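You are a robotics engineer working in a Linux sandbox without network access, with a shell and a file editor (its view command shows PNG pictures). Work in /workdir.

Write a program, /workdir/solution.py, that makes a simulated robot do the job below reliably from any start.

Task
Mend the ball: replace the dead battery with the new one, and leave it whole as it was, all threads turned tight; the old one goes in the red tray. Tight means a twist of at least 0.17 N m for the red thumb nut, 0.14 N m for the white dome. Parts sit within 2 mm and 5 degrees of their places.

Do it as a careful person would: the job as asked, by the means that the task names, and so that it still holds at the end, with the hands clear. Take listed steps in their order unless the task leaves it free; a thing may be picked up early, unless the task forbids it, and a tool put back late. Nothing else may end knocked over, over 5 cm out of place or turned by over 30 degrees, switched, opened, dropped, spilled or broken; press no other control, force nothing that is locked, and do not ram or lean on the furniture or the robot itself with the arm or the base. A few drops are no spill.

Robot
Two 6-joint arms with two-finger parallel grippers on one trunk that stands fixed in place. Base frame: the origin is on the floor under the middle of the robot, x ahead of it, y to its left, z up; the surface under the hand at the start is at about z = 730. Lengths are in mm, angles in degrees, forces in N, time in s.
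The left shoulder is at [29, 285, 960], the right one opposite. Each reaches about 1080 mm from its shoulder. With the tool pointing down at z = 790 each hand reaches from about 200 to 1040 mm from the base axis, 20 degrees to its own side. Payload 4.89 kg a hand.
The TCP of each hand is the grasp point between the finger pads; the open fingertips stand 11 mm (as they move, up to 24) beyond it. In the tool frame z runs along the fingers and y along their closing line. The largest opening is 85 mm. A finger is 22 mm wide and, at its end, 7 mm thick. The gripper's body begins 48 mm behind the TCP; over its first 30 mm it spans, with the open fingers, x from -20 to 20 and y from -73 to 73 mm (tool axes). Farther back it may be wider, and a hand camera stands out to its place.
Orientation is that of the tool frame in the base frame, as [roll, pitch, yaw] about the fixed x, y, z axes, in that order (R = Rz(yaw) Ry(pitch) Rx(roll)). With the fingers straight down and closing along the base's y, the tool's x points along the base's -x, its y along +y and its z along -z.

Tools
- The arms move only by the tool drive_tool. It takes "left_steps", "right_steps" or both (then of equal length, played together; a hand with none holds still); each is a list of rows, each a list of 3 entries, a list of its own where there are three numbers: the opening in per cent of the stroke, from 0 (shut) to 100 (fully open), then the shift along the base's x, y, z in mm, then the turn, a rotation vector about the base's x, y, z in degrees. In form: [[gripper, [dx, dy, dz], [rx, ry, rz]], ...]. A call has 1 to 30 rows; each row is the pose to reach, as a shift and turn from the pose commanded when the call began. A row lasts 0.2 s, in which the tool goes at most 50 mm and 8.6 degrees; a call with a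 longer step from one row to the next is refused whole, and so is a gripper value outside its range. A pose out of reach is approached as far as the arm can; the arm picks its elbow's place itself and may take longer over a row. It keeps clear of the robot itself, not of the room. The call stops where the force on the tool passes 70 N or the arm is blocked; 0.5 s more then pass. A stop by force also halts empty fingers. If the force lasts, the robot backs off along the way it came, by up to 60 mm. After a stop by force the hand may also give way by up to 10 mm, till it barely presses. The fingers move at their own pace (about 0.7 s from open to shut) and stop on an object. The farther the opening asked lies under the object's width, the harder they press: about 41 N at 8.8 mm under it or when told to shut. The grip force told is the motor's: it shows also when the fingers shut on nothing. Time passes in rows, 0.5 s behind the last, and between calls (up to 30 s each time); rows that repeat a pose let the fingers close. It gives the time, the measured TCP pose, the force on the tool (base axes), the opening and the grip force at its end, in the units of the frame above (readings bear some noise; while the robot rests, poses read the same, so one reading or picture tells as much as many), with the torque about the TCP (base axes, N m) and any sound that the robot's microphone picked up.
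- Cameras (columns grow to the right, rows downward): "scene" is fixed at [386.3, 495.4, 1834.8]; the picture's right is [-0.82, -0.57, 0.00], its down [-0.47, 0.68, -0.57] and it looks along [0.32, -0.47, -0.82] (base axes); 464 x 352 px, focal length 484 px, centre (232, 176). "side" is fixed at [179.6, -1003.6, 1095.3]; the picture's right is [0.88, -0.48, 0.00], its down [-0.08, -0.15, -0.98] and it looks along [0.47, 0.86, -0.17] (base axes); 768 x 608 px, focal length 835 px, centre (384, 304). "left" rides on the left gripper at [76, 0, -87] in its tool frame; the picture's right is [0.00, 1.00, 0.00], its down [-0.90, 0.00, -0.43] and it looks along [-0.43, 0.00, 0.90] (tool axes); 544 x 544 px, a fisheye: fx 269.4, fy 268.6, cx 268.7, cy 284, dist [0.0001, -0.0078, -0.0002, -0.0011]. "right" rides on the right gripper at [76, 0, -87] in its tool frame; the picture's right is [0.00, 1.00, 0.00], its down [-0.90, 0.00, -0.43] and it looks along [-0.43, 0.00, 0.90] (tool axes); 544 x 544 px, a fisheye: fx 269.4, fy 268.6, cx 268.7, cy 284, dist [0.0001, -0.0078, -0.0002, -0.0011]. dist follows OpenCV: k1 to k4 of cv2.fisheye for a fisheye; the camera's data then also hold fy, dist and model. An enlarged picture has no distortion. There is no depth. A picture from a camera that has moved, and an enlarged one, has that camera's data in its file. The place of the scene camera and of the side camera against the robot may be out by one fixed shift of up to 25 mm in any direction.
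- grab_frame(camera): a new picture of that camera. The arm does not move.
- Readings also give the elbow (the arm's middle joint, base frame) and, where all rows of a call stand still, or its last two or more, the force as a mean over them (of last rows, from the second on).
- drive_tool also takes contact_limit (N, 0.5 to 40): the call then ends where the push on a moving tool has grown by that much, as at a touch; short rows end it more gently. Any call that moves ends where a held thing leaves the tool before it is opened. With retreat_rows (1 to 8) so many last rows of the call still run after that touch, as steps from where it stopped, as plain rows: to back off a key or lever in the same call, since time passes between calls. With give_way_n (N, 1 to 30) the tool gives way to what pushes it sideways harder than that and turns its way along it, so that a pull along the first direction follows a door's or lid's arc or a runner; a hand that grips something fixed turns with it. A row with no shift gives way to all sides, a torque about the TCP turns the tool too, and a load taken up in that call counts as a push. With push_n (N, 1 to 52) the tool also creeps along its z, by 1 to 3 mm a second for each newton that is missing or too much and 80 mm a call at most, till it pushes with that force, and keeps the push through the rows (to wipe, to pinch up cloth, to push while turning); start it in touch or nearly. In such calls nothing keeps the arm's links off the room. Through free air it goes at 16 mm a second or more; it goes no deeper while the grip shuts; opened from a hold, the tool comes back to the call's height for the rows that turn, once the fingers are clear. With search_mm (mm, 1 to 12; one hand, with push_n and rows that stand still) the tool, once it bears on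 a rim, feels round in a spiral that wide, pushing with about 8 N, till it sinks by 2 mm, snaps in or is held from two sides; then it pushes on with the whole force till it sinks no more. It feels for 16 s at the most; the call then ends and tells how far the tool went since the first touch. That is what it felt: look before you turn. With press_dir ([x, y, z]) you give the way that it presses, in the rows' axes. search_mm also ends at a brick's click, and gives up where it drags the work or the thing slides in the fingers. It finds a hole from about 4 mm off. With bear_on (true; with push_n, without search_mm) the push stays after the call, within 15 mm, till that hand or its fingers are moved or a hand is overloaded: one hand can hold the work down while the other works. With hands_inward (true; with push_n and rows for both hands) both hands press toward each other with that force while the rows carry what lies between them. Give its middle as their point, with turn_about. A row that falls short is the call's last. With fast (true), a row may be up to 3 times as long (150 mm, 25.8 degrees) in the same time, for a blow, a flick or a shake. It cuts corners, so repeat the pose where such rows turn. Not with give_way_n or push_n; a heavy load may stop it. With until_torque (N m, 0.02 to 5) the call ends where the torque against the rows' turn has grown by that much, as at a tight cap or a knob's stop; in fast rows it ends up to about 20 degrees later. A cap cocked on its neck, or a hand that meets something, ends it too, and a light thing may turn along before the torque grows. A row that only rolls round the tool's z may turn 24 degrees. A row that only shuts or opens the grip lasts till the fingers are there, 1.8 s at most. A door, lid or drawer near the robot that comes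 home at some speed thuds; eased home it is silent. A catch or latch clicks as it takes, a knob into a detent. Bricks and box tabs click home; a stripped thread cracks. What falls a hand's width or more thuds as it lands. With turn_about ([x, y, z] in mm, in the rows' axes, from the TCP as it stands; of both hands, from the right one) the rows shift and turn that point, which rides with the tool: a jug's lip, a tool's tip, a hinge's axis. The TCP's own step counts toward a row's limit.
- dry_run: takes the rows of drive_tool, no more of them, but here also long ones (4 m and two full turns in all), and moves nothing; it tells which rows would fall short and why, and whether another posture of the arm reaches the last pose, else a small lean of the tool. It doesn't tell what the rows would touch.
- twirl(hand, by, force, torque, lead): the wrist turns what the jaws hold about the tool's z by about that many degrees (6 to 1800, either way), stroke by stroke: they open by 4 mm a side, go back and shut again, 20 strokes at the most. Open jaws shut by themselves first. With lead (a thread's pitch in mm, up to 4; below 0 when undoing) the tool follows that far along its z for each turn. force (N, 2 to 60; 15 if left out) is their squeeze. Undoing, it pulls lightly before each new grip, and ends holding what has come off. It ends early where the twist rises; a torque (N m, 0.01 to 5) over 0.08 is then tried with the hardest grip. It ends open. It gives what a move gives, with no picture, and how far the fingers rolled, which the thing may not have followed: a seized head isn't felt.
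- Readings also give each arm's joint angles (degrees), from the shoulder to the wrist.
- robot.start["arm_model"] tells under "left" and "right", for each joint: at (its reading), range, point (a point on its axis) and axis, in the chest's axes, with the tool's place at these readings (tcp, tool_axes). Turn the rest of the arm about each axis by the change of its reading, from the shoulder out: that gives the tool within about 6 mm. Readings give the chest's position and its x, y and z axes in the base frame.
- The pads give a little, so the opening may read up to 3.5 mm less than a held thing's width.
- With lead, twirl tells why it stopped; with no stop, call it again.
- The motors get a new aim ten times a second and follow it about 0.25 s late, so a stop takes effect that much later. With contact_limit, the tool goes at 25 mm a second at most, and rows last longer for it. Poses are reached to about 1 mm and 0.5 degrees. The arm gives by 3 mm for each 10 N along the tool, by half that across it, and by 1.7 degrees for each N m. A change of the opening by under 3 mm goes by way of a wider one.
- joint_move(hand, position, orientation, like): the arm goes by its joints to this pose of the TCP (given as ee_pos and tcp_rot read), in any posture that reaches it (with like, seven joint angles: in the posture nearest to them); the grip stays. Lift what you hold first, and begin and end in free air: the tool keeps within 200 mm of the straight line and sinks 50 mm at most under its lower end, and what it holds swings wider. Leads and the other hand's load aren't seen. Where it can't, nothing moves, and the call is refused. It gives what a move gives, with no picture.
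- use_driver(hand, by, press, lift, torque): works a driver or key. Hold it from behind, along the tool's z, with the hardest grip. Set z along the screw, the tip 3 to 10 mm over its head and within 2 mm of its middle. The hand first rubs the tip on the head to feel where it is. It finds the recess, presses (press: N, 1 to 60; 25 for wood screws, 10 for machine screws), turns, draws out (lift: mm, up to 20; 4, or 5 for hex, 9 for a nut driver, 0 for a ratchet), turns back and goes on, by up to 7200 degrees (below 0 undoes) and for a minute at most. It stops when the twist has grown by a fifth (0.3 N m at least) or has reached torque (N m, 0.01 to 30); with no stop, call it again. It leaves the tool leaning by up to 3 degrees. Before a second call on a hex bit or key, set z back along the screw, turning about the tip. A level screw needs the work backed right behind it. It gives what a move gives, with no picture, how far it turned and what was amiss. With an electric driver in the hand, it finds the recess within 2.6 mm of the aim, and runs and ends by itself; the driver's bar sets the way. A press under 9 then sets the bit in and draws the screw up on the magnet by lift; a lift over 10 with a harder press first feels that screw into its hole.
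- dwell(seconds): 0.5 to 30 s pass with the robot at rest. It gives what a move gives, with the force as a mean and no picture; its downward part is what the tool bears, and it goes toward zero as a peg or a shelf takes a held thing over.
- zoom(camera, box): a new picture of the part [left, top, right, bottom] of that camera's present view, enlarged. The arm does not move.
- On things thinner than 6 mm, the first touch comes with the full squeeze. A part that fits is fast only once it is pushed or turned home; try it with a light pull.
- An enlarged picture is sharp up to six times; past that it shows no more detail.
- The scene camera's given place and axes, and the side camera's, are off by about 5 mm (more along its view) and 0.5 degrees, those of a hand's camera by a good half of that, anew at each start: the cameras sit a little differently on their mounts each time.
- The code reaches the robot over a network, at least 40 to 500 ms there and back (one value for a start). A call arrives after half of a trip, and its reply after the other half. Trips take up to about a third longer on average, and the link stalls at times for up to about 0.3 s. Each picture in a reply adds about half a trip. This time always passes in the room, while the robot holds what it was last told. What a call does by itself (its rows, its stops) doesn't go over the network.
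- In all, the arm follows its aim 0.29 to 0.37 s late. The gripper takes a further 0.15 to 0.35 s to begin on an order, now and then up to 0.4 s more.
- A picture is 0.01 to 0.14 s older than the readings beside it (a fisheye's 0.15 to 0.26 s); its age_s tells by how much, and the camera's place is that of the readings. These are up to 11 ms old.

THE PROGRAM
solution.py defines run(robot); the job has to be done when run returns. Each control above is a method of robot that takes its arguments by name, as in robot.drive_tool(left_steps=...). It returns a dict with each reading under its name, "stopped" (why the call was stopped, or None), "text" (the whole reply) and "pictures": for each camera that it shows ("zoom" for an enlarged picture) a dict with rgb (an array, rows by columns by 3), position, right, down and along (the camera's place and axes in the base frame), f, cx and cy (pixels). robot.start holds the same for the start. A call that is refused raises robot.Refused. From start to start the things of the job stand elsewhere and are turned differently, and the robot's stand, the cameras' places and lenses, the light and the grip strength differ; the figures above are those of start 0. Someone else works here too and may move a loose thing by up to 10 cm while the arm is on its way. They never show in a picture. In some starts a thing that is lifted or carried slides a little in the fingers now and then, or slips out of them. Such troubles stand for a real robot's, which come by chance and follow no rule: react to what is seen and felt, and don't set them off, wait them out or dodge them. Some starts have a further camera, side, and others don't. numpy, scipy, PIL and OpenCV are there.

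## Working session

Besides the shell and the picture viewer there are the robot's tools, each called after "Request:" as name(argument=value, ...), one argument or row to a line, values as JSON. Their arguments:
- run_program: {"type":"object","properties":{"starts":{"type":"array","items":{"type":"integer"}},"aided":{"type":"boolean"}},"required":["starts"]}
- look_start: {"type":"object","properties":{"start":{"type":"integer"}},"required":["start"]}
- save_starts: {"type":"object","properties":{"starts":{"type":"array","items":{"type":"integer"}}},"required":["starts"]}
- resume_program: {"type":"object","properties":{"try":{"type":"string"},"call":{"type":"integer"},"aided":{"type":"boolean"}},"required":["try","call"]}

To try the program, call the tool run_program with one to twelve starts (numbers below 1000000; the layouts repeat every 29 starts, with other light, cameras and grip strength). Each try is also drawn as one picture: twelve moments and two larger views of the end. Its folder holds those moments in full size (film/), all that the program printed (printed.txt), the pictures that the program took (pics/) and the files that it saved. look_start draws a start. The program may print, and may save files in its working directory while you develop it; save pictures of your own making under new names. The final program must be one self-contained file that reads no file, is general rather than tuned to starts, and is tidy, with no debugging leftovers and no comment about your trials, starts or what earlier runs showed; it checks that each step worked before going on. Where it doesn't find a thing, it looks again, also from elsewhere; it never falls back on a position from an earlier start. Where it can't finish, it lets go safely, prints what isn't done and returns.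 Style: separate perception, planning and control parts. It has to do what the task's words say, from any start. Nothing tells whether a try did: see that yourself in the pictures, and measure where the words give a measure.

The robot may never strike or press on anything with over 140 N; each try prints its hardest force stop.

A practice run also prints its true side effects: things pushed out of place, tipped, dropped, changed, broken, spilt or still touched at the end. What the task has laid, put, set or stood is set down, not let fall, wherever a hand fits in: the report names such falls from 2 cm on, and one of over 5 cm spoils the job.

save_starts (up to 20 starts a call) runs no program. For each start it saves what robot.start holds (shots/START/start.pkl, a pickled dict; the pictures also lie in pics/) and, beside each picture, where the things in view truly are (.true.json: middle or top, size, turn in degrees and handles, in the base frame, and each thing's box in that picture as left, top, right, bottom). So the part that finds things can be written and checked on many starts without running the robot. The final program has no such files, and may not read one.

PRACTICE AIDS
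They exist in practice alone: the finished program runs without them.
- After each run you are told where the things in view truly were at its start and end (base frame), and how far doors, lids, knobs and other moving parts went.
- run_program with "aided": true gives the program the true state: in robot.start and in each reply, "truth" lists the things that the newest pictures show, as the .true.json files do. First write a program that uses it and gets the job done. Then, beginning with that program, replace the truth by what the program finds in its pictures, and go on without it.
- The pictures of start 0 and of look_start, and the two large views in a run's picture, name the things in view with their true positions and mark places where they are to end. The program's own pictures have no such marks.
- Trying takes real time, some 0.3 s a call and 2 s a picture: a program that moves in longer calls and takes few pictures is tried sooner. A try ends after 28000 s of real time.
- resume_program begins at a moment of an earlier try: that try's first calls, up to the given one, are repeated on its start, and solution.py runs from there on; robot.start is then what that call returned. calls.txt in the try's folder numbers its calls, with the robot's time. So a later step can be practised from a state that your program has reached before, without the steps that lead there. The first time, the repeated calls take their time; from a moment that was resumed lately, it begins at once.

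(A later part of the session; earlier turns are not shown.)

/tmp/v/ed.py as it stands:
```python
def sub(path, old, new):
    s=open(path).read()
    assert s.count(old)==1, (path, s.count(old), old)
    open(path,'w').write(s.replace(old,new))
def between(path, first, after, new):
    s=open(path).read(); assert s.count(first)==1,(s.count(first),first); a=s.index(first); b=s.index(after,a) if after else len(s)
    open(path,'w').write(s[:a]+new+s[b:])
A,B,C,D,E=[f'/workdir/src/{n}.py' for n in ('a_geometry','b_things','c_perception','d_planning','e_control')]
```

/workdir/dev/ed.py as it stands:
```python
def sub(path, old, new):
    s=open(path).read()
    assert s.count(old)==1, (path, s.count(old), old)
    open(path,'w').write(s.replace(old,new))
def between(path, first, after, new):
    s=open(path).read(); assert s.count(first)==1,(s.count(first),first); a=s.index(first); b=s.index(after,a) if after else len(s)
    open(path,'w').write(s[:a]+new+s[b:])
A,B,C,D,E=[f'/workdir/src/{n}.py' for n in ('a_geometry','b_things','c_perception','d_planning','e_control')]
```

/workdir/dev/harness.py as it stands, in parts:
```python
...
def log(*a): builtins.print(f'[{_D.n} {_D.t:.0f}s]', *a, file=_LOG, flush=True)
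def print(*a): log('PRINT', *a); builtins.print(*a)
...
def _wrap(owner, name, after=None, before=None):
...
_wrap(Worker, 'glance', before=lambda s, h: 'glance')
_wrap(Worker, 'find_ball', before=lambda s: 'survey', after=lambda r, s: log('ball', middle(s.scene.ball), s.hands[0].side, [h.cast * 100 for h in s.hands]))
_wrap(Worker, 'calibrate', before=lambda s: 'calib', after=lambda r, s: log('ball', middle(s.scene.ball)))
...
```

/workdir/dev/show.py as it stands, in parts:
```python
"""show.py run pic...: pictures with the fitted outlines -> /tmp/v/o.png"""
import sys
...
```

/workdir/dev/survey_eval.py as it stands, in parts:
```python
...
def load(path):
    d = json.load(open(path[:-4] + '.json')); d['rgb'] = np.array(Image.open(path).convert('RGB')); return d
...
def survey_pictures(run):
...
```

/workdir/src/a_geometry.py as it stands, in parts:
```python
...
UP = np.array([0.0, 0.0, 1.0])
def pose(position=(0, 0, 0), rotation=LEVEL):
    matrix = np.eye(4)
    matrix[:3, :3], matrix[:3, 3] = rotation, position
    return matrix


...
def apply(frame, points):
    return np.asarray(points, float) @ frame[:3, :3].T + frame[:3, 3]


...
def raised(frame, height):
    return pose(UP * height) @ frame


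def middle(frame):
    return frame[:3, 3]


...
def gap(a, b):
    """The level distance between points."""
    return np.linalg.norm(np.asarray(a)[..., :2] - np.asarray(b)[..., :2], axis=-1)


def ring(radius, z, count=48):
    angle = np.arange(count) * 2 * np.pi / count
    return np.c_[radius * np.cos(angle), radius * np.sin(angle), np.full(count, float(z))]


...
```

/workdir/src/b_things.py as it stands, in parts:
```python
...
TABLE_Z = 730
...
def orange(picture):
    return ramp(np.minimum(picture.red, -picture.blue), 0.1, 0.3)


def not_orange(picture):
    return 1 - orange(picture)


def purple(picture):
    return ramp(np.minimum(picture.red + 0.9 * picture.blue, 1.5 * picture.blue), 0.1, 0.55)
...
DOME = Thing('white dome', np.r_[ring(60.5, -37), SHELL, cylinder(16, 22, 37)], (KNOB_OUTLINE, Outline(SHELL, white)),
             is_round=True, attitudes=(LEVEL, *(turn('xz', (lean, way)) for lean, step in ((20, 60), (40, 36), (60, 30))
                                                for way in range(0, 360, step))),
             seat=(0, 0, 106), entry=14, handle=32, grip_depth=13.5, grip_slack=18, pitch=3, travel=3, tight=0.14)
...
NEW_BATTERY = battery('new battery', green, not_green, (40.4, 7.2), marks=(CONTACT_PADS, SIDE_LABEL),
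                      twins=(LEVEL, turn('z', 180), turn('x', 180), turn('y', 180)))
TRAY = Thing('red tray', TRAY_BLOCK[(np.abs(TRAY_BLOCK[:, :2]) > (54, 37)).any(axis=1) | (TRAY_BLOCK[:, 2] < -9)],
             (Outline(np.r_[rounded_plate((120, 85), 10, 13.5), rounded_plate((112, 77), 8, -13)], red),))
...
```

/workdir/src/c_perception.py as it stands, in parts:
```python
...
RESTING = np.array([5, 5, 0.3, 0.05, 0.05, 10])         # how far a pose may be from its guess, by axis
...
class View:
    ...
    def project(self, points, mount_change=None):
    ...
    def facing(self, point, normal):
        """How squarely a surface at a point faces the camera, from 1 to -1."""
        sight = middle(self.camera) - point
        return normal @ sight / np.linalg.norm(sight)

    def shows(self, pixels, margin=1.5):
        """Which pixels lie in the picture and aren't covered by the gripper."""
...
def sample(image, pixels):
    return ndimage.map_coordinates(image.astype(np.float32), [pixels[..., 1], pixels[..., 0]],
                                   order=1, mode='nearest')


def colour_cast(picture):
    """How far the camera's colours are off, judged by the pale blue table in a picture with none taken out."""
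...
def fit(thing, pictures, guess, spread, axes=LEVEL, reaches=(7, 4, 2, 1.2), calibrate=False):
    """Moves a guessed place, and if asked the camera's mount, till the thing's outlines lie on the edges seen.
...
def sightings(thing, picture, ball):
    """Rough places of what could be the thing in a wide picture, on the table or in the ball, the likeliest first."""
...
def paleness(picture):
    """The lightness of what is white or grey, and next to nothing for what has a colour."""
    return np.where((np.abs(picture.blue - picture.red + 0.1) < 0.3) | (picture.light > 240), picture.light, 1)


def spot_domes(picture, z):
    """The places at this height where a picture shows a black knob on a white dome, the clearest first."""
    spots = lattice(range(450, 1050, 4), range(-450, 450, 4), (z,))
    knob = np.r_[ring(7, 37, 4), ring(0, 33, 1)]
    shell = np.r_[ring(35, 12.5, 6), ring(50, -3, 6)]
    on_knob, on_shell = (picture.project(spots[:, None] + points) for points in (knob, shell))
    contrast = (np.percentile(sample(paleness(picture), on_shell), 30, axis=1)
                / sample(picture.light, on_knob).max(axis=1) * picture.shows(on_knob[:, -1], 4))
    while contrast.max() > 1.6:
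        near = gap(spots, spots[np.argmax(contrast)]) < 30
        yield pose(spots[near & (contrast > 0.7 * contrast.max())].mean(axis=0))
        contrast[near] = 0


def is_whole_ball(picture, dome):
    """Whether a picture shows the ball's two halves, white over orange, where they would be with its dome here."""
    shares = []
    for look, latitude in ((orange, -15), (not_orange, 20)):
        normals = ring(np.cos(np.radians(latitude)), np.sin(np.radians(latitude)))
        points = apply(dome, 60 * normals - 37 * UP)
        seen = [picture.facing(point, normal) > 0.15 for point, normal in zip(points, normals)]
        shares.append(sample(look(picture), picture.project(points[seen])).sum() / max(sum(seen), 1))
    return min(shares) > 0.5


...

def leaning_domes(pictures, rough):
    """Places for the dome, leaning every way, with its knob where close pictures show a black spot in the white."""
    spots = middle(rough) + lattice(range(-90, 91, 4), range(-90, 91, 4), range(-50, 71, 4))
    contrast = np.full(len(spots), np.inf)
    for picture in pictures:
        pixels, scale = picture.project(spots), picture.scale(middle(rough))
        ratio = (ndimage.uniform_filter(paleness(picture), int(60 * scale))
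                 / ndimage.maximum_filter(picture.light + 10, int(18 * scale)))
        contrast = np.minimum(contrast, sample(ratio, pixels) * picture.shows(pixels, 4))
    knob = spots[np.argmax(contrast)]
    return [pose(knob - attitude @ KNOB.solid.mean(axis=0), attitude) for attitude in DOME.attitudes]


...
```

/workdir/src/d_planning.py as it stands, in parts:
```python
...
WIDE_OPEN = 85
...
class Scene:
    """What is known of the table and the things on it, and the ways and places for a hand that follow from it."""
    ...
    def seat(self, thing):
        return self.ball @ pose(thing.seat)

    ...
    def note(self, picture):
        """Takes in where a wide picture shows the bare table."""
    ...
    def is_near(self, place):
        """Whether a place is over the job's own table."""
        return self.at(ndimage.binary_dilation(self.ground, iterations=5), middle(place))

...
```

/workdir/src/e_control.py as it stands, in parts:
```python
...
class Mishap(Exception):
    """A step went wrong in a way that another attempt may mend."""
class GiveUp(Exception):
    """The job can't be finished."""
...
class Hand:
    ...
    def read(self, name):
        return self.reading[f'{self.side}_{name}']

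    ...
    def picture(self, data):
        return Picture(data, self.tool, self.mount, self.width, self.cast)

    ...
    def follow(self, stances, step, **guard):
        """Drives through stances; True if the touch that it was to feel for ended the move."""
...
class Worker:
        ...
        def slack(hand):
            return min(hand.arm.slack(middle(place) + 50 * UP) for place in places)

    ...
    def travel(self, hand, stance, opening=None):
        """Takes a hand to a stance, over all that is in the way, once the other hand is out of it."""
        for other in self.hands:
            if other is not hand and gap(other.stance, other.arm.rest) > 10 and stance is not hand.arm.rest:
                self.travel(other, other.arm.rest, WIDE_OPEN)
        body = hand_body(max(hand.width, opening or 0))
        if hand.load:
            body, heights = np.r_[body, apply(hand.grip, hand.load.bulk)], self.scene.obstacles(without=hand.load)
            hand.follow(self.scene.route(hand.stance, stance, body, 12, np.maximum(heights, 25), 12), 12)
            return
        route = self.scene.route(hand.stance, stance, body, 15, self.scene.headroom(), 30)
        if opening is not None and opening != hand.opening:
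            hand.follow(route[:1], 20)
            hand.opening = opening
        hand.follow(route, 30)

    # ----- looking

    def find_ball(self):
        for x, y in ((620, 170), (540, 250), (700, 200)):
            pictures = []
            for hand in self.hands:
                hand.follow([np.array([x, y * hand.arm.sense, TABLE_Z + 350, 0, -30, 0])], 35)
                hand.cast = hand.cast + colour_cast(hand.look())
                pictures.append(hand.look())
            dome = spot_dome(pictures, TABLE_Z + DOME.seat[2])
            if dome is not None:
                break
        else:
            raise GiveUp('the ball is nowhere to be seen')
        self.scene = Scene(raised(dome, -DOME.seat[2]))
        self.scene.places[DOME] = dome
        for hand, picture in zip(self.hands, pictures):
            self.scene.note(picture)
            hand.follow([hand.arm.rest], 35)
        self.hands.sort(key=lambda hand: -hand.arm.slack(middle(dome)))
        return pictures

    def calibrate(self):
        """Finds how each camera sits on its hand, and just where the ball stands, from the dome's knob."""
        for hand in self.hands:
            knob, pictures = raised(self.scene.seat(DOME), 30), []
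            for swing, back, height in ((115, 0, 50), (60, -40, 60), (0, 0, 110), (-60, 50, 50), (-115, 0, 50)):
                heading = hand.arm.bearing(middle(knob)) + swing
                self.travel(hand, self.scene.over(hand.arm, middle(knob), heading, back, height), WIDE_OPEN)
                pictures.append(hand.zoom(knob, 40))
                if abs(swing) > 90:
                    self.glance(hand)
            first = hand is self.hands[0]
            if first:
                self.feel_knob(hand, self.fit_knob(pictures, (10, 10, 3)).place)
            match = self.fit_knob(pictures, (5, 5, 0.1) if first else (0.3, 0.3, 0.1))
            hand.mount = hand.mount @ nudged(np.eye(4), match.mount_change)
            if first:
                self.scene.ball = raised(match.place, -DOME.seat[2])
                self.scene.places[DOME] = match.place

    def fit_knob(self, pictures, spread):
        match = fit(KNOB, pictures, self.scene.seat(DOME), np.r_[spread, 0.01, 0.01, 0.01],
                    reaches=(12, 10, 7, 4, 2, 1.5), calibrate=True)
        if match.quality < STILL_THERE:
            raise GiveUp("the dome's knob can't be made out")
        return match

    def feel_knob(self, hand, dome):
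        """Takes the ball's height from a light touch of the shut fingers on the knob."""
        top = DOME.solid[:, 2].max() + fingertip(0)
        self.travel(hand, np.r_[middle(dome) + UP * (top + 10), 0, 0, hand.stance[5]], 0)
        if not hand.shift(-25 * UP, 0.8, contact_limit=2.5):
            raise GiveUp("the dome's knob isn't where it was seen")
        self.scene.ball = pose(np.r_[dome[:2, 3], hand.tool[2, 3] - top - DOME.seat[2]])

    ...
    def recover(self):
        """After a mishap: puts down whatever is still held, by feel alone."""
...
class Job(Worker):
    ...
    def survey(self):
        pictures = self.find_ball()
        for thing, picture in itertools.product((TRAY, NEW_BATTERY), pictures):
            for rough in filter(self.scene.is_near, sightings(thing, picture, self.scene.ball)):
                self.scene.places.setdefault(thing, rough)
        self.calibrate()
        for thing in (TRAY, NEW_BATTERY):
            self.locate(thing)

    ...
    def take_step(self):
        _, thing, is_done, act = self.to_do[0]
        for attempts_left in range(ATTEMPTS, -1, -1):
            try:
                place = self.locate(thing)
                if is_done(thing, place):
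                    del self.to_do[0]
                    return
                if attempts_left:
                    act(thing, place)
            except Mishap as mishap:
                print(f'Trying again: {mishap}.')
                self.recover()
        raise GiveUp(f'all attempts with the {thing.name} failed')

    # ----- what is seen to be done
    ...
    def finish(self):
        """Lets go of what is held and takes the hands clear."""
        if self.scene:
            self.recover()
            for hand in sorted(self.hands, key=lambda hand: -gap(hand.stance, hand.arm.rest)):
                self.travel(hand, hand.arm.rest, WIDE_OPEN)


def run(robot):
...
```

```bash
cd /workdir; cat > /tmp/t.py <<'EOF'
import sys; sys.argv=['x']; __name__='m'
exec(open('/workdir/dev/survey_eval.py').read())
import time
np.set_printoptions(precision=2, suppress=True, linewidth=200)
def shares(picture,dome):
    out=[]
    for look, latitude in ((orange, -15), (not_orange, 20)):
        normals = ring(np.cos(np.radians(latitude)), np.sin(np.radians(latitude)))
        points = apply(dome, 60 * normals - 37 * UP)
        seen = [picture.facing(point, normal) > 0.15 for point, normal in zip(points, normals)]
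        out.append(round(float(sample(look(picture), picture.project(points[seen])).sum() / max(sum(seen), 1)),2))
    return out
def truth(run):
    n=int(run.split('start')[1])%29
    for f in glob.glob(f'/workdir/shots/{n}/pics/*.true.json'):
        d=json.load(open(f)); d=d if isinstance(d,list) else d.get('things',d)
        for t in d:
            if t['name']=='white dome': return np.array(t['centre'])
def one(run):
    pics=survey_pictures(run)
    if not pics: return
    T=truth(run); txt=''; t0=time.process_time()
    for p in pics:
        L=[]
        for d in spot_domes(p,836):
            m=fit(DOME,[p],d,RESTING*(2,2,1,1,1,1),reaches=(12,7,4,3)); L.append((middle(m.place)[:2]-T[:2],round(float(m.quality),2),shares(p,m.place)))
        true=[l for l in L if np.linalg.norm(l[0])<25]; false=[l for l in L if np.linalg.norm(l[0])>=25]
        txt+=f' | {[(t[0].round().astype(int).tolist(),t[1],t[2][0]) for t in true[:1]]} F q{max([f[1] for f in false],default=0)} o{max([min(f[2]) for f in false],default=0)}'
    return os.path.basename(run)[4:]+txt+' %.1fs'%(time.process_time()-t0)
seen={}
for r in sorted(glob.glob('/workdir/runs/*')):
    if len(glob.glob(r+'/pics/0*_left.png'))>=3: seen[r.split('start')[1]]=r
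for r in seen.values():
    o=one(r)
    if o: print(o)
EOF
python /tmp/t.py
```

```text
start1 | [([0, 2], 0.59, 0.07)] F q0.47 o0.0 | [([-4, -2], 0.63, 0.46)] F q0.46 o0.07 2.5s
start4 | [([-6, 1], 0.59, 0.32)] F q0.52 o0.0 | [([1, -1], 0.57, 0.29)] F q0.43 o0.0 2.3s
start10 | [([-4, 3], 0.62, 0.21)] F q0.53 o0.0 | [([-1, -4], 0.62, 0.35)] F q0.42 o0.16 3.4s
start11 | [([-10, 1], 0.53, 0.21)] F q0.49 o0.03 | [([3, 2], 0.55, 0.81)] F q0.47 o0.0 4.2s
start12 | [([-6, -2], 0.5, 0.12)] F q0.48 o0.0 | [([-11, -3], 0.51, 0.43)] F q0.46 o0.01 3.5s
start2 | [([-5, 3], 0.56, 0.08)] F q0.45 o0.0 | [([-6, -4], 0.61, 0.32)] F q0.47 o0.0 2.6s
start3 | [([-4, 2], 0.6, 0.13)] F q0.5 o0.02 | [([-1, 0], 0.7, 0.55)] F q0.37 o0.06 3.2s
start5 | [([-1, -5], 0.62, 0.46)] F q0.47 o0.0 | [([-5, -9], 0.84, 0.44)] F q0.47 o0.13 4.2s
start6 | [([-3, 1], 0.45, 0.17)] F q0.48 o0.0 | [([-4, 1], 0.61, 0.58)] F q0.45 o0.11 4.5s
start7 | [([-3, 2], 0.61, 0.43)] F q0.53 o0.18 | [([-4, -5], 0.68, 0.34)] F q0.47 o0.08 4.1s
start8 | [([-3, 2], 0.59, 0.31)] F q0.49 o0.0 | [([-2, -5], 0.6, 0.38)] F q0.47 o0.0 4.4s
start9 | [([-1, 0], 0.64, 0.13)] F q0.47 o0.02 | [([-4, 0], 0.62, 0.6)] F q0.44 o0.05 3.8s
start15 | [([-7, 0], 0.58, 0.5)] F q0.49 o0.03 | [([0, 2], 0.6, 0.63)] F q0.23 o0.13 3.4s
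start0 | [([-2, -1], 0.59, 0.14)] F q0.53 o0.0 | [([-5, -3], 0.56, 0.39)] F q0.45 o0.0 4.2s
start13 | [([-8, 0], 0.59, 0.28)] F q0.49 o0.01 | [([-7, 1], 0.62, 0.58)] F q0.47 o0.04 3.1s
start14 | [([-4, 1], 0.55, 0.3)] F q0.46 o0.03 | [([0, -5], 0.68, 0.41)] F q0.39 o0.09 2.4s
start16 | [([-8, 3], 0.61, 0.32)] F q0.49 o0.0 | [([-10, 1], 0.61, 0.33)] F q0.47 o0.0 2.8s
start17 | [([3, -4], 0.66, 0.61)] F q0.47 o0.02 | [([-7, -7], 0.81, 0.19)] F q0.47 o0.0 4.3s
start18 | [([1, -1], 0.63, 0.05)] F q0.47 o0.0 | [([-9, -5], 0.75, 0.46)] F q0.44 o0.03 4.1s
start19 | [([-2, -1], 0.57, 0.04)] F q0.39 o0.14 | [([-5, -2], 0.64, 0.37)] F q0.49 o0.11 3.8s
start21 | [([-4, -2], 0.61, 0.2)] F q0.48 o0.0 | [([-9, -4], 0.66, 0.72)] F q0.49 o0.0 3.6s
start22 | [([4, 1], 0.62, 0.1)] F q0.47 o0.0 | [([-1, 1], 0.65, 0.4)] F q0.47 o0.07 3.7s
start23 | [([-5, 0], 0.56, 0.38)] F q0.49 o0.0 | [([2, 1], 0.52, 0.59)] F q0.21 o0.08 4.4s
start24 | [([0, 4], 0.72, 0.0)] F q0.47 o0.0 | [([-3, -1], 0.74, 0.54)] F q0.48 o0.0 3.8s
start25 | [([-8, 0], 0.54, 0.38)] F q0.49 o0.1 | [([0, -4], 0.53, 0.67)] F q0.47 o0.16 3.9s
start26 | [([-1, 2], 0.7, 0.29)] F q0.51 o0.1 | [([-3, -2], 0.59, 0.28)] F q0.47 o0.0 2.2s
start27 | [([5, -5], 0.61, 0.79)] F q0.5 o0.0 | [([0, -3], 0.61, 0.44)] F q0.47 o0.0 4.3s
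start28 | [([-5, 1], 0.58, 0.06)] F q0.47 o0.01 | [([-5, -1], 0.57, 0.53)] F q0.47 o0.09 3.0s
start100 | [([-5, -2], 0.59, 0.41)] F q0.47 o0.06 | [([-1, 0], 0.73, 0.31)] F q0.47 o0.0 3.8s
start101 | [([-3, 6], 0.54, 0.1)] F q0.47 o0.0 | [([-9, -6], 0.66, 0.22)] F q0.41 o0.0 2.8s
start102 | [([-3, -1], 0.53, 0.43)] F q0.48 o0.03 | [([-5, -1], 0.56, 0.6)] F q0.29 o0.12 3.1s
start103 | [([-5, -6], 0.58, 0.4)] F q0.49 o0.0 | [([-5, -3], 0.63, 0.37)] F q0.47 o0.0 2.7s
start104 | [([-4, 3], 0.63, 0.11)] F q0.47 o0.0 | [([-5, -2], 0.65, 0.43)] F q0.47 o0.04 3.5s
start105 | [([-5, -1], 0.55, 0.06)] F q0.47 o0.0 | [([2, 1], 0.65, 0.43)] F q0.46 o0.0 4.7s
start106 | [([-2, 1], 0.62, 0.02)] F q0.47 o0.0 | [([-8, -2], 0.71, 0.45)] F q0.49 o0.14 4.2s
start107 | [([-8, 1], 0.59, 0.18)] F q0.48 o0.0 | [([-2, -7], 0.79, 0.49)] F q0.48 o0.0 4.7s
start108 | [([0, 4], 0.7, 0.15)] F q0.48 o0.0 | [([-2, -1], 0.65, 0.43)] F q0.46 o0.05 3.5s
start109 | [([-3, 1], 0.51, 0.1)] F q0.47 o0.0 | [([-5, -1], 0.54, 0.43)] F q0.4 o0.03 4.8s
start110 | [([-1, 2], 0.61, 0.31)] F q0.47 o0.03 | [([-6, -4], 0.57, 0.54)] F q0.46 o0.05 4.7s
start111 | [([-2, -1], 0.61, 0.04)] F q0.47 o0.0 | [([0, -2], 0.76, 0.43)] F q0.47 o0.06 3.7s
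start112 | [([-11, -1], 0.52, 0.23)] F q0.49 o0.04 | [([-3, -9], 0.56, 0.59)] F q0.4 o0.09 3.5s
start113 | [([-7, 9], 0.7, 0.1)] F q0.51 o0.01 | [([-2, -2], 0.61, 0.42)] F q0.47 o0.0 3.0s
start114 | [([-5, 2], 0.66, 0.16)] F q0.51 o0.0 | [([-5, -5], 0.84, 0.35)] F q0.47 o0.0 4.7s
start115 | [([-3, -6], 0.53, 0.11)] F q0.48 o0.0 | [([-2, -2], 0.61, 0.57)] F q0.47 o0.14 3.5s
start116 | [([-2, 5], 0.6, 0.34)] F q0.47 o0.0 | [([-2, -2], 0.61, 0.4)] F q0.47 o0.05 3.2s
start117 | [([-3, 1], 0.56, 0.07)] F q0.43 o0.0 | [([-1, 1], 0.72, 0.62)] F q0.46 o0.08 4.9s
start118 | [([2, -3], 0.63, 0.35)] F q0.5 o0.0 | [([-1, -5], 0.74, 0.35)] F q0.47 o0.08 3.7s
start119 | [([1, -2], 0.53, 0.0)] F q0.46 o0.0 | [([-5, -9], 0.76, 0.38)] F q0.48 o0.0 4.2s
start120 | [([-2, 0], 0.57, 0.54)] F q0.52 o0.0 | [([-7, -2], 0.6, 0.41)] F q0.46 o0.07 3.5s
start121 | [([-3, 3], 0.6, 0.0)] F q0.47 o0.0 | [([-3, 4], 0.68, 0.83)] F q0.47 o0.15 5.3s
start122 | [([-4, 0], 0.49, 0.22)] F q0.48 o0.0 | [([-7, -3], 0.55, 0.46)] F q0.46 o0.06 4.8s
start123 | [([0, 0], 0.52, 0.31)] F q0.47 o0.01 | [([-9, -1], 0.59, 0.19)] F q0.46 o0.04 3.9s
start124 | [([0, 1], 0.61, 0.22)] F q0.49 o0.0 | [([-2, 1], 0.72, 0.5)] F q0.47 o0.06 5.1s
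start125 | [([2, 0], 0.64, 0.4)] F q0.47 o0.0 | [([-3, -5], 0.78, 0.27)] F q0.45 o0.0 4.5s
start126 | [([-2, -2], 0.62, 0.39)] F q0.47 o0.0 | [([-7, -2], 0.64, 0.31)] F q0.47 o0.19 6.9s
start127 | [([4, 2], 0.6, 0.48)] F q0.47 o0.06 | [([-10, -7], 0.62, 0.67)] F q0.39 o0.05 8.4s
start128 | [([5, -2], 0.57, 0.52)] F q0.49 o0.0 | [([-7, -2], 0.61, 0.59)] F q0.45 o0.11 5.8s
start129 | [([-3, 5], 0.52, 0.24)] F q0.49 o0.11 | [([-2, 0], 0.64, 0.7)] F q0.47 o0.06 5.5s
start200 | [([-3, 4], 0.59, 0.35)] F q0.44 o0.0 | [([-7, -6], 0.57, 0.21)] F q0.32 o0.0 2.3s
start201 | [([-3, 2], 0.63, 0.06)] F q0.48 o0.0 | [([-3, 0], 0.81, 0.46)] F q0.47 o0.02 3.7s
start202 | [([1, -4], 0.62, 0.39)] F q0.48 o0.0 | [([-6, -2], 0.64, 0.7)] F q0.47 o0.14 4.2s
start203 | [([-7, 3], 0.57, 0.11)] F q0.48 o0.0 | [([-6, -5], 0.61, 0.18)] F q0.47 o0.1 4.6s
start204 | [([-9, 2], 0.61, 0.13)] F q0.47 o0.0 | [([-6, -3], 0.82, 0.36)] F q0.45 o0.11 4.7s
start205 | [([-4, 3], 0.6, 0.11)] F q0.52 o0.0 | [([-3, -6], 0.73, 0.37)] F q0.47 o0.02 3.4s
start206 | [([-4, 5], 0.6, 0.14)] F q0.48 o0.0 | [([-3, -5], 0.72, 0.56)] F q0.45 o0.14 3.1s
start207 | [([-2, 3], 0.59, 0.51)] F q0.51 o0.0 | [([-6, -4], 0.64, 0.5)] F q0.41 o0.0 3.1s
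start208 | [([2, 1], 0.61, 0.01)] F q0.52 o0.0 | [([-5, -3], 0.59, 0.47)] F q0.48 o0.09 4.2s
start209 | [([-4, -1], 0.49, 0.32)] F q0.47 o0.0 | [([-3, -4], 0.57, 0.46)] F q0.45 o0.1 5.4s
start210 | [([-7, 6], 0.58, 0.27)] F q0.52 o0.07 | [([-7, -7], 0.67, 0.39)] F q0.47 o0.08 4.4s
start211 | [([-8, 0], 0.57, 0.08)] F q0.49 o0.0 | [([-7, -8], 0.66, 0.44)] F q0.48 o0.0 4.7s
```

```bash
cd /workdir; diff -r dev/keep/v4 src | grep -c '^[<>]'; cat > /tmp/t.py <<'EOF'
import sys; sys.argv=['x']; __name__='m'
exec(open('/workdir/dev/survey_eval.py').read())
np.set_printoptions(precision=2, suppress=True, linewidth=200)
def share(picture, dome):
    outward = ring(1, 0)
    front = outward[outward @ (middle(picture.camera) - middle(dome)) > 0.7 * gap(middle(picture.camera), middle(dome))]
    latitudes = np.radians(np.arange(-45, 16, 5))[:, None, None]
    points = middle(dome) - 37 * UP + 60 * (front * np.cos(latitudes) + UP * np.sin(latitudes))
    o = sample(orange(picture), picture.project(points))
    top = sample(orange(picture), picture.project(middle(dome) - 37 * UP + 60 * (front * np.cos(0.6) + UP * np.sin(0.6))))
    return round(float(o.max(axis=0).mean()), 2), round(float(top.mean()), 2)
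def truth(run):
    n=int(run.split('start')[1])%29
    for f in glob.glob(f'/workdir/shots/{n}/pics/*.true.json'):
        d=json.load(open(f)); d=d if isinstance(d,list) else d.get('things',d)
        for t in d:
            if t['name']=='white dome': return np.array(t['centre'])
seen={}
for r in sorted(glob.glob('/workdir/runs/*')):
    if len(glob.glob(r+'/pics/0*_left.png'))>=3: seen[r.split('start')[1]]=r
TR,FA=[],[]
for run in seen.values():
    pics=survey_pictures(run)
    if not pics: continue
    T=truth(run)
    for p in pics:
        L=[(middle(d)[:2]-T[:2],share(p,d)) for d in spot_domes(p,836)]
        true=[l for l in L if np.linalg.norm(l[0])<25]; false=[l for l in L if np.linalg.norm(l[0])>=25]
        rank=[i for i,l in enumerate(L) if np.linalg.norm(l[0])<25]
        TR.append((true[0][1][0] if true else -1, true[0][1][1] if true else -1, *(true[0][0] if true else (99,99)), rank[0] if rank else -1, int(run.split('start')[1])))
        FA+=[(*f[1],*f[0],int(run.split('start')[1])) for f in false]
TR,FA=np.array(TR),np.array(FA)
print(len(TR),'true: lowest shares\n',TR[np.argsort(TR[:,0])][:8],'\nmax top',TR[:,1].max(),'offset mean',TR[:,2:4].mean(0),'min',TR[:,2:4].min(0),'max',TR[:,2:4].max(0),'ranks',np.bincount(TR[:,4].astype(int)+1))
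print(len(FA),'false: highest\n',FA[np.argsort(-FA[:,0])][:12])
EOF
python /tmp/t.py
```

```text
85
140 true: lowest shares
 [[  0.5    0.    -7.11   7.68   0.    24.  ]
 [  0.52   0.   -10.41   4.94   0.   121.  ]
 [  0.55   0.    -9.74   2.11   0.    28.  ]
 [  0.61   0.    -7.8   -3.8    1.   100.  ]
 [  0.61   0.    -7.12   3.65   0.   117.  ]
 [  0.62   0.    -7.8    4.     0.   106.  ]
 [  0.63   0.    -4.17   3.     0.   125.  ]
 [  0.64   0.    -9.25   3.25   0.   111.  ]] 
max top 0.0 offset mean [-10.24  -1.53] min [-18.48 -18.  ] max [-1.   13.57] ranks [ 0 81 59]
1199 false: highest
 [[   0.7     0.     -1.21 -195.53    7.  ]
 [   0.58    0.     45.   -170.    129.  ]
 [   0.58    0.     41.   -186.    109.  ]
 [   0.57    0.     10.6   -37.2    28.  ]
 [   0.56    0.      9.    -41.6   202.  ]
 [   0.55    0.     37.   -190.      9.  ]
 [   0.55    0.     14.2   -40.    115.  ]
 [   0.52    0.     89.     94.    209.  ]
 [   0.52    0.     23.   -130.    121.  ]
 [   0.52    0.     47.   -182.     22.  ]
 [   0.51    0.     27.   -212.    102.  ]
 [   0.49    0.     42.75 -240.75    7.  ]]
```

```bash
cd /workdir; cat > /tmp/t2.py <<'EOF'
import sys; sys.argv=['x']; __name__='m'
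exec(open('/workdir/dev/survey_eval.py').read())
rows=[]
for run,xy in (('022_start24',(771,40)),('038_start121',(771,90)),('041_start210',(821,-60))):
    pics=survey_pictures('/workdir/runs/'+run); row=[]
    for p,side in zip(pics,('left','right')):
        f=sorted(glob.glob(f'/workdir/runs/{run}/pics/0*_{side}.png'))[2]; im=np.array(Image.open(f).convert('RGB')); spot=np.array([*xy,836.]); c=p.project(spot-(0,0,20)).astype(int)
        cut=lambda a: cv2.resize(np.ascontiguousarray(a[c[1]-60:c[1]+60,c[0]-60:c[0]+60]),(300,300),interpolation=cv2.INTER_CUBIC)
        a=cut(im)
        for pts,col in ((ring(60,-37),(0,0,255)),(ring(58,-52.5),(0,200,0)),(ring(15.6,37),(255,0,0))):
            for q in (p.project(spot+pts)-c+60+.5)*2.5: cv2.circle(a,tuple(q.astype(int).tolist()),1,col,-1)
        row+=[a,cut(np.repeat((orange(p)*255).astype(np.uint8)[...,None],3,2))]
    rows.append(np.hstack(row))
Image.fromarray(np.vstack(rows)).save('/tmp/v/o.png')
EOF
python /tmp/t2.py
```

```text
(no output)
```

View /tmp/v/o.png

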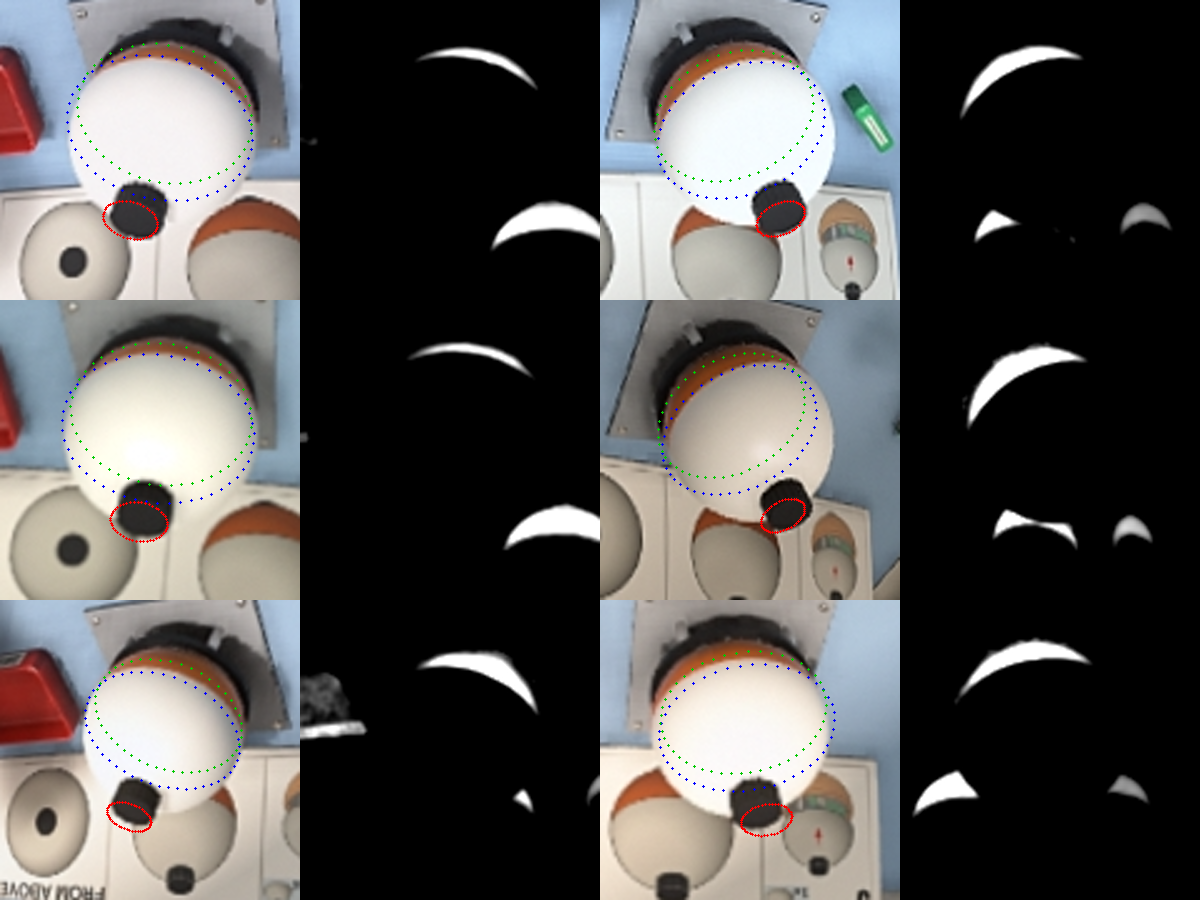

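```bash
cd /workdir; cat > /tmp/e.py <<'EOF'
exec(open('/workdir/dev/ed.py').read())
s = open(C).read()
a, b = s.index('def is_whole_ball('), s.index('def leaning_domes(')
s = s[:a] + '''def orange_share(picture, dome):
    """How much of the side that faces the camera shows the ball's orange half, just under a dome at this place."""
    sight, outward = middle(picture.camera) - middle(dome), ring(1, 0)
    front = outward[outward @ sight > 0.85 * np.linalg.norm(sight[:2])]
    latitudes = np.radians(np.arange(-45, 26, 4))[:, None, None]
    points = middle(dome) - 37 * UP + 60 * (front * np.cos(latitudes) + UP * np.sin(latitudes))
    return sample(orange(picture), picture.project(points)).max(axis=0).mean()


def spot_ball(pictures):
    """The dome's place, if two wide pictures agree on one where it sits on the ball; a drawn dome fails in that."""
    seen = [[(orange_share(picture, dome), middle(dome)) for dome in spot_domes(picture, TABLE_Z + DOME.seat[2])]
            for picture in pictures]
    pairs = [(min(share, other_share), pose((spot + other_spot) / 2))
             for (share, spot), (other_share, other_spot) in itertools.product(*seen) if gap(spot, other_spot) < 35]
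    share, dome = max(pairs, key=lambda pair: pair[0], default=(0, None))
    return dome if share > 0.4 else None


''' + s[b:]
open(C, 'w').write(s)
sub(B, '''def not_orange(picture):
    return 1 - orange(picture)


''', '')
EOF
python /tmp/e.py
cat > dev/survey_pairs.py <<'EOF'
import sys; pat=sys.argv[1] if len(sys.argv)>1 else ''; sys.argv=['x']; __name__='m'
exec(open('/workdir/dev/survey_eval.py').read())
np.set_printoptions(precision=2, suppress=True, linewidth=200)
def truth(run):
    n=int(run.split('start')[1])%29
    for f in glob.glob(f'/workdir/shots/{n}/pics/*.true.json'):
        d=json.load(open(f)); d=d if isinstance(d,list) else d.get('things',d)
        for t in d:
            if t['name']=='white dome': return np.array(t['centre'])
seen={}
for r in sorted(glob.glob('/workdir/runs/*')):
    if re.search(pat,r) and len(glob.glob(r+'/pics/0*_left.png'))>=3: seen[r.split('start')[1]]=r
R=[]
for run in seen.values():
    pics=survey_pictures(run)
    if not pics: continue
    T=truth(run); b=spot_ball(pics)
    S=[[(orange_share(p,d),middle(d)) for d in spot_domes(p,836)] for p in pics]
    P=[(min(s,t),(a+c)/2,gap(a,c)) for (s,a),(t,c) in itertools.product(*S) if gap(a,c)<35]
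    tr=[p for p in P if gap(p[1],T)<30]; fa=[p for p in P if gap(p[1],T)>=30]
    best=max(tr,key=lambda p:p[0],default=(-1,0,-1))
    R.append((int(run.split('start')[1]),best[0],best[2],max([p[0] for p in fa],default=0),*((middle(b)-T)[:2] if b is not None else (99,99)),len(tr)))
R=np.array(R); print(len(R),'cols: start true-share gap false-share dx dy ntrue')
for k,sg in ((1,1),(2,-1),(3,-1),(4,1),(4,-1),(5,1),(5,-1)): print('by',k,sg,'\n',R[np.argsort(sg*R[:,k])][:3])
EOF
python dev/survey_pairs.py
```

```text
70 cols: start true-share gap false-share dx dy ntrue
by 1 1 
 [[121.     0.74   9.05   0.14 -11.1    0.47   2.  ]
 [208.     0.79  13.66   0.14  -6.84  -3.17   1.  ]
 [ 28.     0.82   9.17   0.09 -11.41  -2.16   1.  ]]
by 2 -1 
 [[127.     1.    23.19   0.02 -10.64  -5.98   2.  ]
 [101.     0.96  22.26   0.   -13.71   0.03   1.  ]
 [  3.     1.    21.69   0.     0.62  -1.     2.  ]]
by 3 -1 
 [[  7.     1.    15.68   0.2  -13.05   0.16   1.  ]
 [208.     0.79  13.66   0.14  -6.84  -3.17   1.  ]
 [121.     0.74   9.05   0.14 -11.1    0.47   2.  ]]
by 4 1 
 [[ 16.     0.99  11.45   0.   -15.82   3.94   2.  ]
 [112.     1.    19.36   0.   -15.76  -7.61   2.  ]
 [ 12.     0.9   12.2    0.   -15.28  -5.15   1.  ]]
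by 4 -1 
 [[118.     1.     8.06   0.    11.    -3.5    4.  ]
 [  3.     1.    21.69   0.     0.62  -1.     2.  ]
 [ 26.     1.    16.82   0.    -0.73  -6.16   2.  ]]
by 5 1 
 [[209.     1.    16.88   0.    -1.81 -10.46   2.  ]
 [  5.     0.9   17.08   0.   -11.18 -10.36   1.  ]
 [122.     0.98  19.52   0.    -2.29  -9.     2.  ]]
by 5 -1 
 [[113.     0.98  19.92   0.   -11.09   4.33   2.  ]
 [ 16.     0.99  11.45   0.   -15.82   3.94   2.  ]
 [129.     0.95  14.7    0.   -10.22   3.66   1.  ]]
```

```bash
cd /workdir; cat > /tmp/e.py <<'EOF'
exec(open('/workdir/dev/ed.py').read())
s = open(C).read()
a, b = s.index('def spot_ball('), s.index('def leaning_domes(')
s = s[:a] + '''def spot_ball(pictures):
    """The dome's place, if two wide pictures agree on one where it sits on the ball; a drawn dome fails in that."""
    seen = [[middle(dome) for dome in spot_domes(picture, TABLE_Z + DOME.seat[2]) if orange_share(picture, dome) > 0.45]
            for picture in pictures]
    return next((pose((one + other) / 2) for one, other in itertools.product(*seen) if gap(one, other) < 35), None)


''' + s[b:]
open(C, 'w').write(s)
sub(C, "knob = np.r_[ring(7, 37, 4), ring(0, 33, 1)]", "knob = np.r_[ring(8, 30, 4), ring(0, 30, 1)]")
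s = open(E).read()
a, b = s.index('    def find_ball(self):'), s.index('    def calibrate(self):')
s = s[:a] + '''    def overviews(self):
        """Pairs of wide pictures of the whole table, one from each hand, from ever more places."""
        for x, y in ((620, 170), (540, 250), (700, 200), (580, 210)):
            pictures = []
            for hand in self.hands:
                hand.follow([np.array([x, y * hand.arm.sense, TABLE_Z + 350, 0, -30, 0])], 35)
                hand.cast = hand.cast + colour_cast(hand.look())
                pictures.append(hand.look())
            yield pictures

    def sketch(self, pictures):
        """Begins the scene from an overview."""
        dome = spot_ball(pictures)
        if dome is None:
            raise Mishap("the ball isn't to be seen from here")
        self.scene = Scene(raised(dome, -DOME.seat[2]))
        self.scene.places[DOME] = dome
        for hand, picture in zip(self.hands, pictures):
            self.scene.note(picture)
            hand.follow([hand.arm.rest], 35)
        for thing, picture in itertools.product((TRAY, NEW_BATTERY), pictures):
            for rough in filter(self.scene.is_near, sightings(thing, picture, self.scene.ball)):
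                self.scene.places.setdefault(thing, rough)
        self.hands.sort(key=lambda hand: -hand.arm.slack(middle(dome)))

    def find_ball(self):
        for pictures in self.overviews():
            try:
                self.sketch(pictures)
                self.calibrate()
                return
            except Mishap as mishap:
                print(f'Looking again: {mishap}.')
                self.retire()
        raise GiveUp('the ball is nowhere to be seen')

''' + s[b:]
open(E, 'w').write(s)
sub(E, '''raise GiveUp("the dome's knob can't be made out")''', '''raise Mishap("the dome's knob can't be made out")''')
sub(E, '''raise GiveUp("the dome's knob isn't where it was seen")''', '''raise Mishap("the dome's knob isn't where it was seen")''')
sub(E, '''        hand.follow(route, 30)

''', '''        hand.follow(route, 30)

    def retire(self):
        """Takes both hands clear of the work."""
        if self.scene:
            for hand in sorted(self.hands, key=lambda hand: -gap(hand.stance, hand.arm.rest)):
                self.travel(hand, hand.arm.rest, WIDE_OPEN)

''')
sub(E, '''        pictures = self.find_ball()
        for thing, picture in itertools.product((TRAY, NEW_BATTERY), pictures):
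            for rough in filter(self.scene.is_near, sightings(thing, picture, self.scene.ball)):
                self.scene.places.setdefault(thing, rough)
        self.calibrate()
        for thing''', '''        self.find_ball()
        for thing''')
sub(E, '''        if self.scene:
            self.recover()
            for hand in sorted(self.hands, key=lambda hand: -gap(hand.stance, hand.arm.rest)):
                self.travel(hand, hand.arm.rest, WIDE_OPEN)
''', '''        self.recover()
        self.retire()
''')
H = '/workdir/dev/harness.py'
sub(H, "_wrap(Worker, 'find_ball', before=lambda s: 'survey', after=lambda r, s: log(", "_wrap(Worker, 'find_ball', before=lambda s: 'survey')\n_wrap(Worker, 'sketch', after=lambda r, s, p: log(")
EOF
python /tmp/e.py; awk 'length>120' src/*.py; python dev/survey_pairs.py | tail -28
```

```text
by 1 1 
 [[121.     0.79   6.56   0.49  -5.48   1.42   2.  ]
 [ 28.     0.85   7.8    0.    -4.67  -1.33   1.  ]
 [ 24.     0.85   7.84   0.    -2.53   1.29   1.  ]]
by 2 -1 
 [[127.     1.    21.25   0.    -4.33  -4.14   1.  ]
 [119.     0.89  16.34   0.    -3.06  -7.4    1.  ]
 [210.     1.    16.21   0.    -9.2   -1.8    1.  ]]
by 3 -1 
 [[115.     0.91   4.54   0.77  -3.4   -5.2    1.  ]
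 [202.     0.99  14.52   0.67  -2.44  -5.32   2.  ]
 [105.     0.88   6.32   0.5   -0.51  -0.38   2.  ]]
by 4 1 
 [[ 12.     0.93   8.13   0.    -9.37  -3.13   1.  ]
 [210.     1.    16.21   0.    -9.2   -1.8    1.  ]
 [ 16.     0.99   3.68   0.    -8.22   1.33   2.  ]]
by 4 -1 
 [[ 22.     0.98   5.77   0.     2.86   1.12   2.  ]
 [ 27.     0.97   4.6    0.     2.8   -2.92   2.  ]
 [118.     1.     4.47   0.     1.4   -4.2    4.  ]]
by 5 1 
 [[  5.     0.94  14.42   0.    -5.91  -9.09   2.  ]
 [119.     0.89  16.34   0.    -3.06  -7.4    1.  ]
 [ 17.     0.96  11.52   0.    -2.39  -6.36   2.  ]]
by 5 -1 
 [[113.     0.99  13.48   0.    -3.75   3.65   1.  ]
 [108.     1.     3.45   0.     0.63   2.32   2.  ]
 [129.     0.94   7.31   0.    -4.73   1.91   1.  ]]
```

```bash
cd /workdir; cat > /tmp/e.py <<'EOF'
exec(open('/workdir/dev/ed.py').read())
sub(C, '''        near = gap(spots, spots[np.argmax(contrast)]) < 30
        yield pose(spots[near & (contrast > 0.7 * contrast.max())].mean(axis=0))
        contrast[near] = 0
''', '''        distance = gap(spots, spots[np.argmax(contrast)])
        yield pose(spots[(distance < 20) & (contrast > 0.7 * contrast.max())].mean(axis=0))
        contrast[distance < 50] = 0
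''')
EOF
python /tmp/e.py; python dev/survey_pairs.py | grep -A1 '^by' | grep -v '^--'
cat > /tmp/t3.py <<'EOF'
import glob, pickle, numpy as np, io
def mod(d):
    g={}; exec(''.join(open(f).read() for f in sorted(glob.glob(d+'/*.py'))), g); return g
new, old = mod('/workdir/src'), mod('/workdir/dev/keep/v4'); cv2=new['cv2']
res=[]
for run in sorted(glob.glob('/workdir/runs/0[234]*/dump.pkl')):
    if not any(k in run for k in ('022_','033_','040_','025_')): continue
    d=pickle.load(open(run,'rb')); n=0
    for s in d['shots']:
        t=s['truth'].get('white dome')
        if s['tag']!='glance' or not t or t['centre'][2]>775 or t['tilt']>3 or (s['load'] and s['load'][0]=='white dome'): continue
        n+=1
        if n>3: break
        data=dict(s['pic'],rgb=cv2.imdecode(s['pic']['png'],1)[...,::-1]); row=[]
        for g in (old,new):
            p=g['Picture'](data,s['tool'],s['mount'],s['width'],s['cast']); sc=g['Scene'](s['ball']); sc.ground=d['scene']['ground']
            L=[x for x in g['sightings'](g['DOME'],p,s['ball']) if sc.is_near(x)]
            hit=[i for i,x in enumerate(L) if g['gap'](x[:3,3],t['centre'])<20]
            row+=[hit[0] if hit else -1,len(L)]
        px=p.project(np.array(t['centre'])+(0,0,30.)); row.append(bool(p.shows(px,6))); res.append(row)
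R=np.array(res); V=R[R[:,4]>0]
print(len(R),len(V),'old ranks',np.bincount(V[:,0]+1),'new ranks',np.bincount(V[:,2]+1),'mean n old/new',R[:,1].mean(),R[:,3].mean())
EOF
python /tmp/t3.py
```

```text
by 1 1 
 [[121.     0.79   6.56   0.49  -5.48   1.42   1.  ]
by 2 -1 
 [[127.     1.    19.24   0.    -5.71  -4.     1.  ]
by 3 -1 
 [[115.     0.91   4.54   0.77  -3.4   -5.2    1.  ]
by 4 1 
 [[210.     1.    17.49   0.   -10.42  -0.91   1.  ]
by 4 -1 
 [[ 22.     0.98   8.01   0.     1.67   0.29   1.  ]
by 5 1 
 [[  5.     0.94  14.42   0.    -5.91  -9.09   1.  ]
by 5 -1 
 [[113.     0.97  15.1    0.    -5.5    3.9    1.  ]
89 50 old ranks [ 6 44] new ranks [ 0 50] mean n old/new 0.6629213483146067 1.3370786516853932
```

```bash
cd /workdir; cat > /tmp/t4.py <<'EOF'
src=open('/workdir/dev/survey_pairs.py').read().split('R=[]')[0]; exec(src)
def contrast_at(p,spot):
    knob = np.r_[ring(8, 30, 4), ring(0, 30, 1)]; shell = np.r_[ring(35, 12.5, 6), ring(50, -3, 6)]
    return np.percentile(sample(paleness(p),p.project(spot+shell)),30)/sample(p.light,p.project(spot+knob)).max()
tc=[]
for run in seen.values():
    pics=survey_pictures(run)
    if not pics: continue
    T=truth(run)
    S=[[(orange_share(p,d),middle(d),i,contrast_at(p,middle(d))) for i,d in enumerate(spot_domes(p,836))] for p in pics]
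    for a,b in itertools.product(*S):
        if gap(a[1],b[1])<35 and gap((a[1]+b[1])/2,T)<30: tc.append(min(a[3],b[3]))
        if gap(a[1],b[1])<35 and gap((a[1]+b[1])/2,T)>=30 and min(a[0],b[0])>0.3:
            print(run[-8:],'off',((a[1]+b[1])/2-T)[:2],'gap %.0f'%gap(a[1],b[1]),'shares %.2f %.2f'%(a[0],b[0]),'ranks',a[2],b[2],'contrast %.1f %.1f'%(a[3],b[3]))
print('true contrast',np.sort(tc)[:8])
EOF
python /tmp/t4.py
```

```text
start100 off [108.67 -27.  ] gap 34 shares 0.36 1.00 ranks 2 2 contrast 2.7 3.3
start105 off [109.   -6.5] gap 34 shares 0.50 0.93 ranks 1 2 contrast 2.6 2.7
start115 off [131.86  56.69] gap 32 shares 1.00 0.77 ranks 2 1 contrast 2.3 2.4
start121 off [116.  45.] gap 34 shares 1.00 0.49 ranks 2 1 contrast 2.6 2.5
start124 off [108.47  40.47] gap 34 shares 0.96 0.32 ranks 2 2 contrast 2.8 2.8
start126 off [114.59  18.86] gap 35 shares 0.91 0.50 ranks 2 2 contrast 2.5 2.6
start202 off [132.8  57.6] gap 34 shares 1.00 0.67 ranks 1 1 contrast 2.4 2.3
true contrast [3.17 3.46 3.47 3.57 3.61 3.62 3.63 3.64]
```

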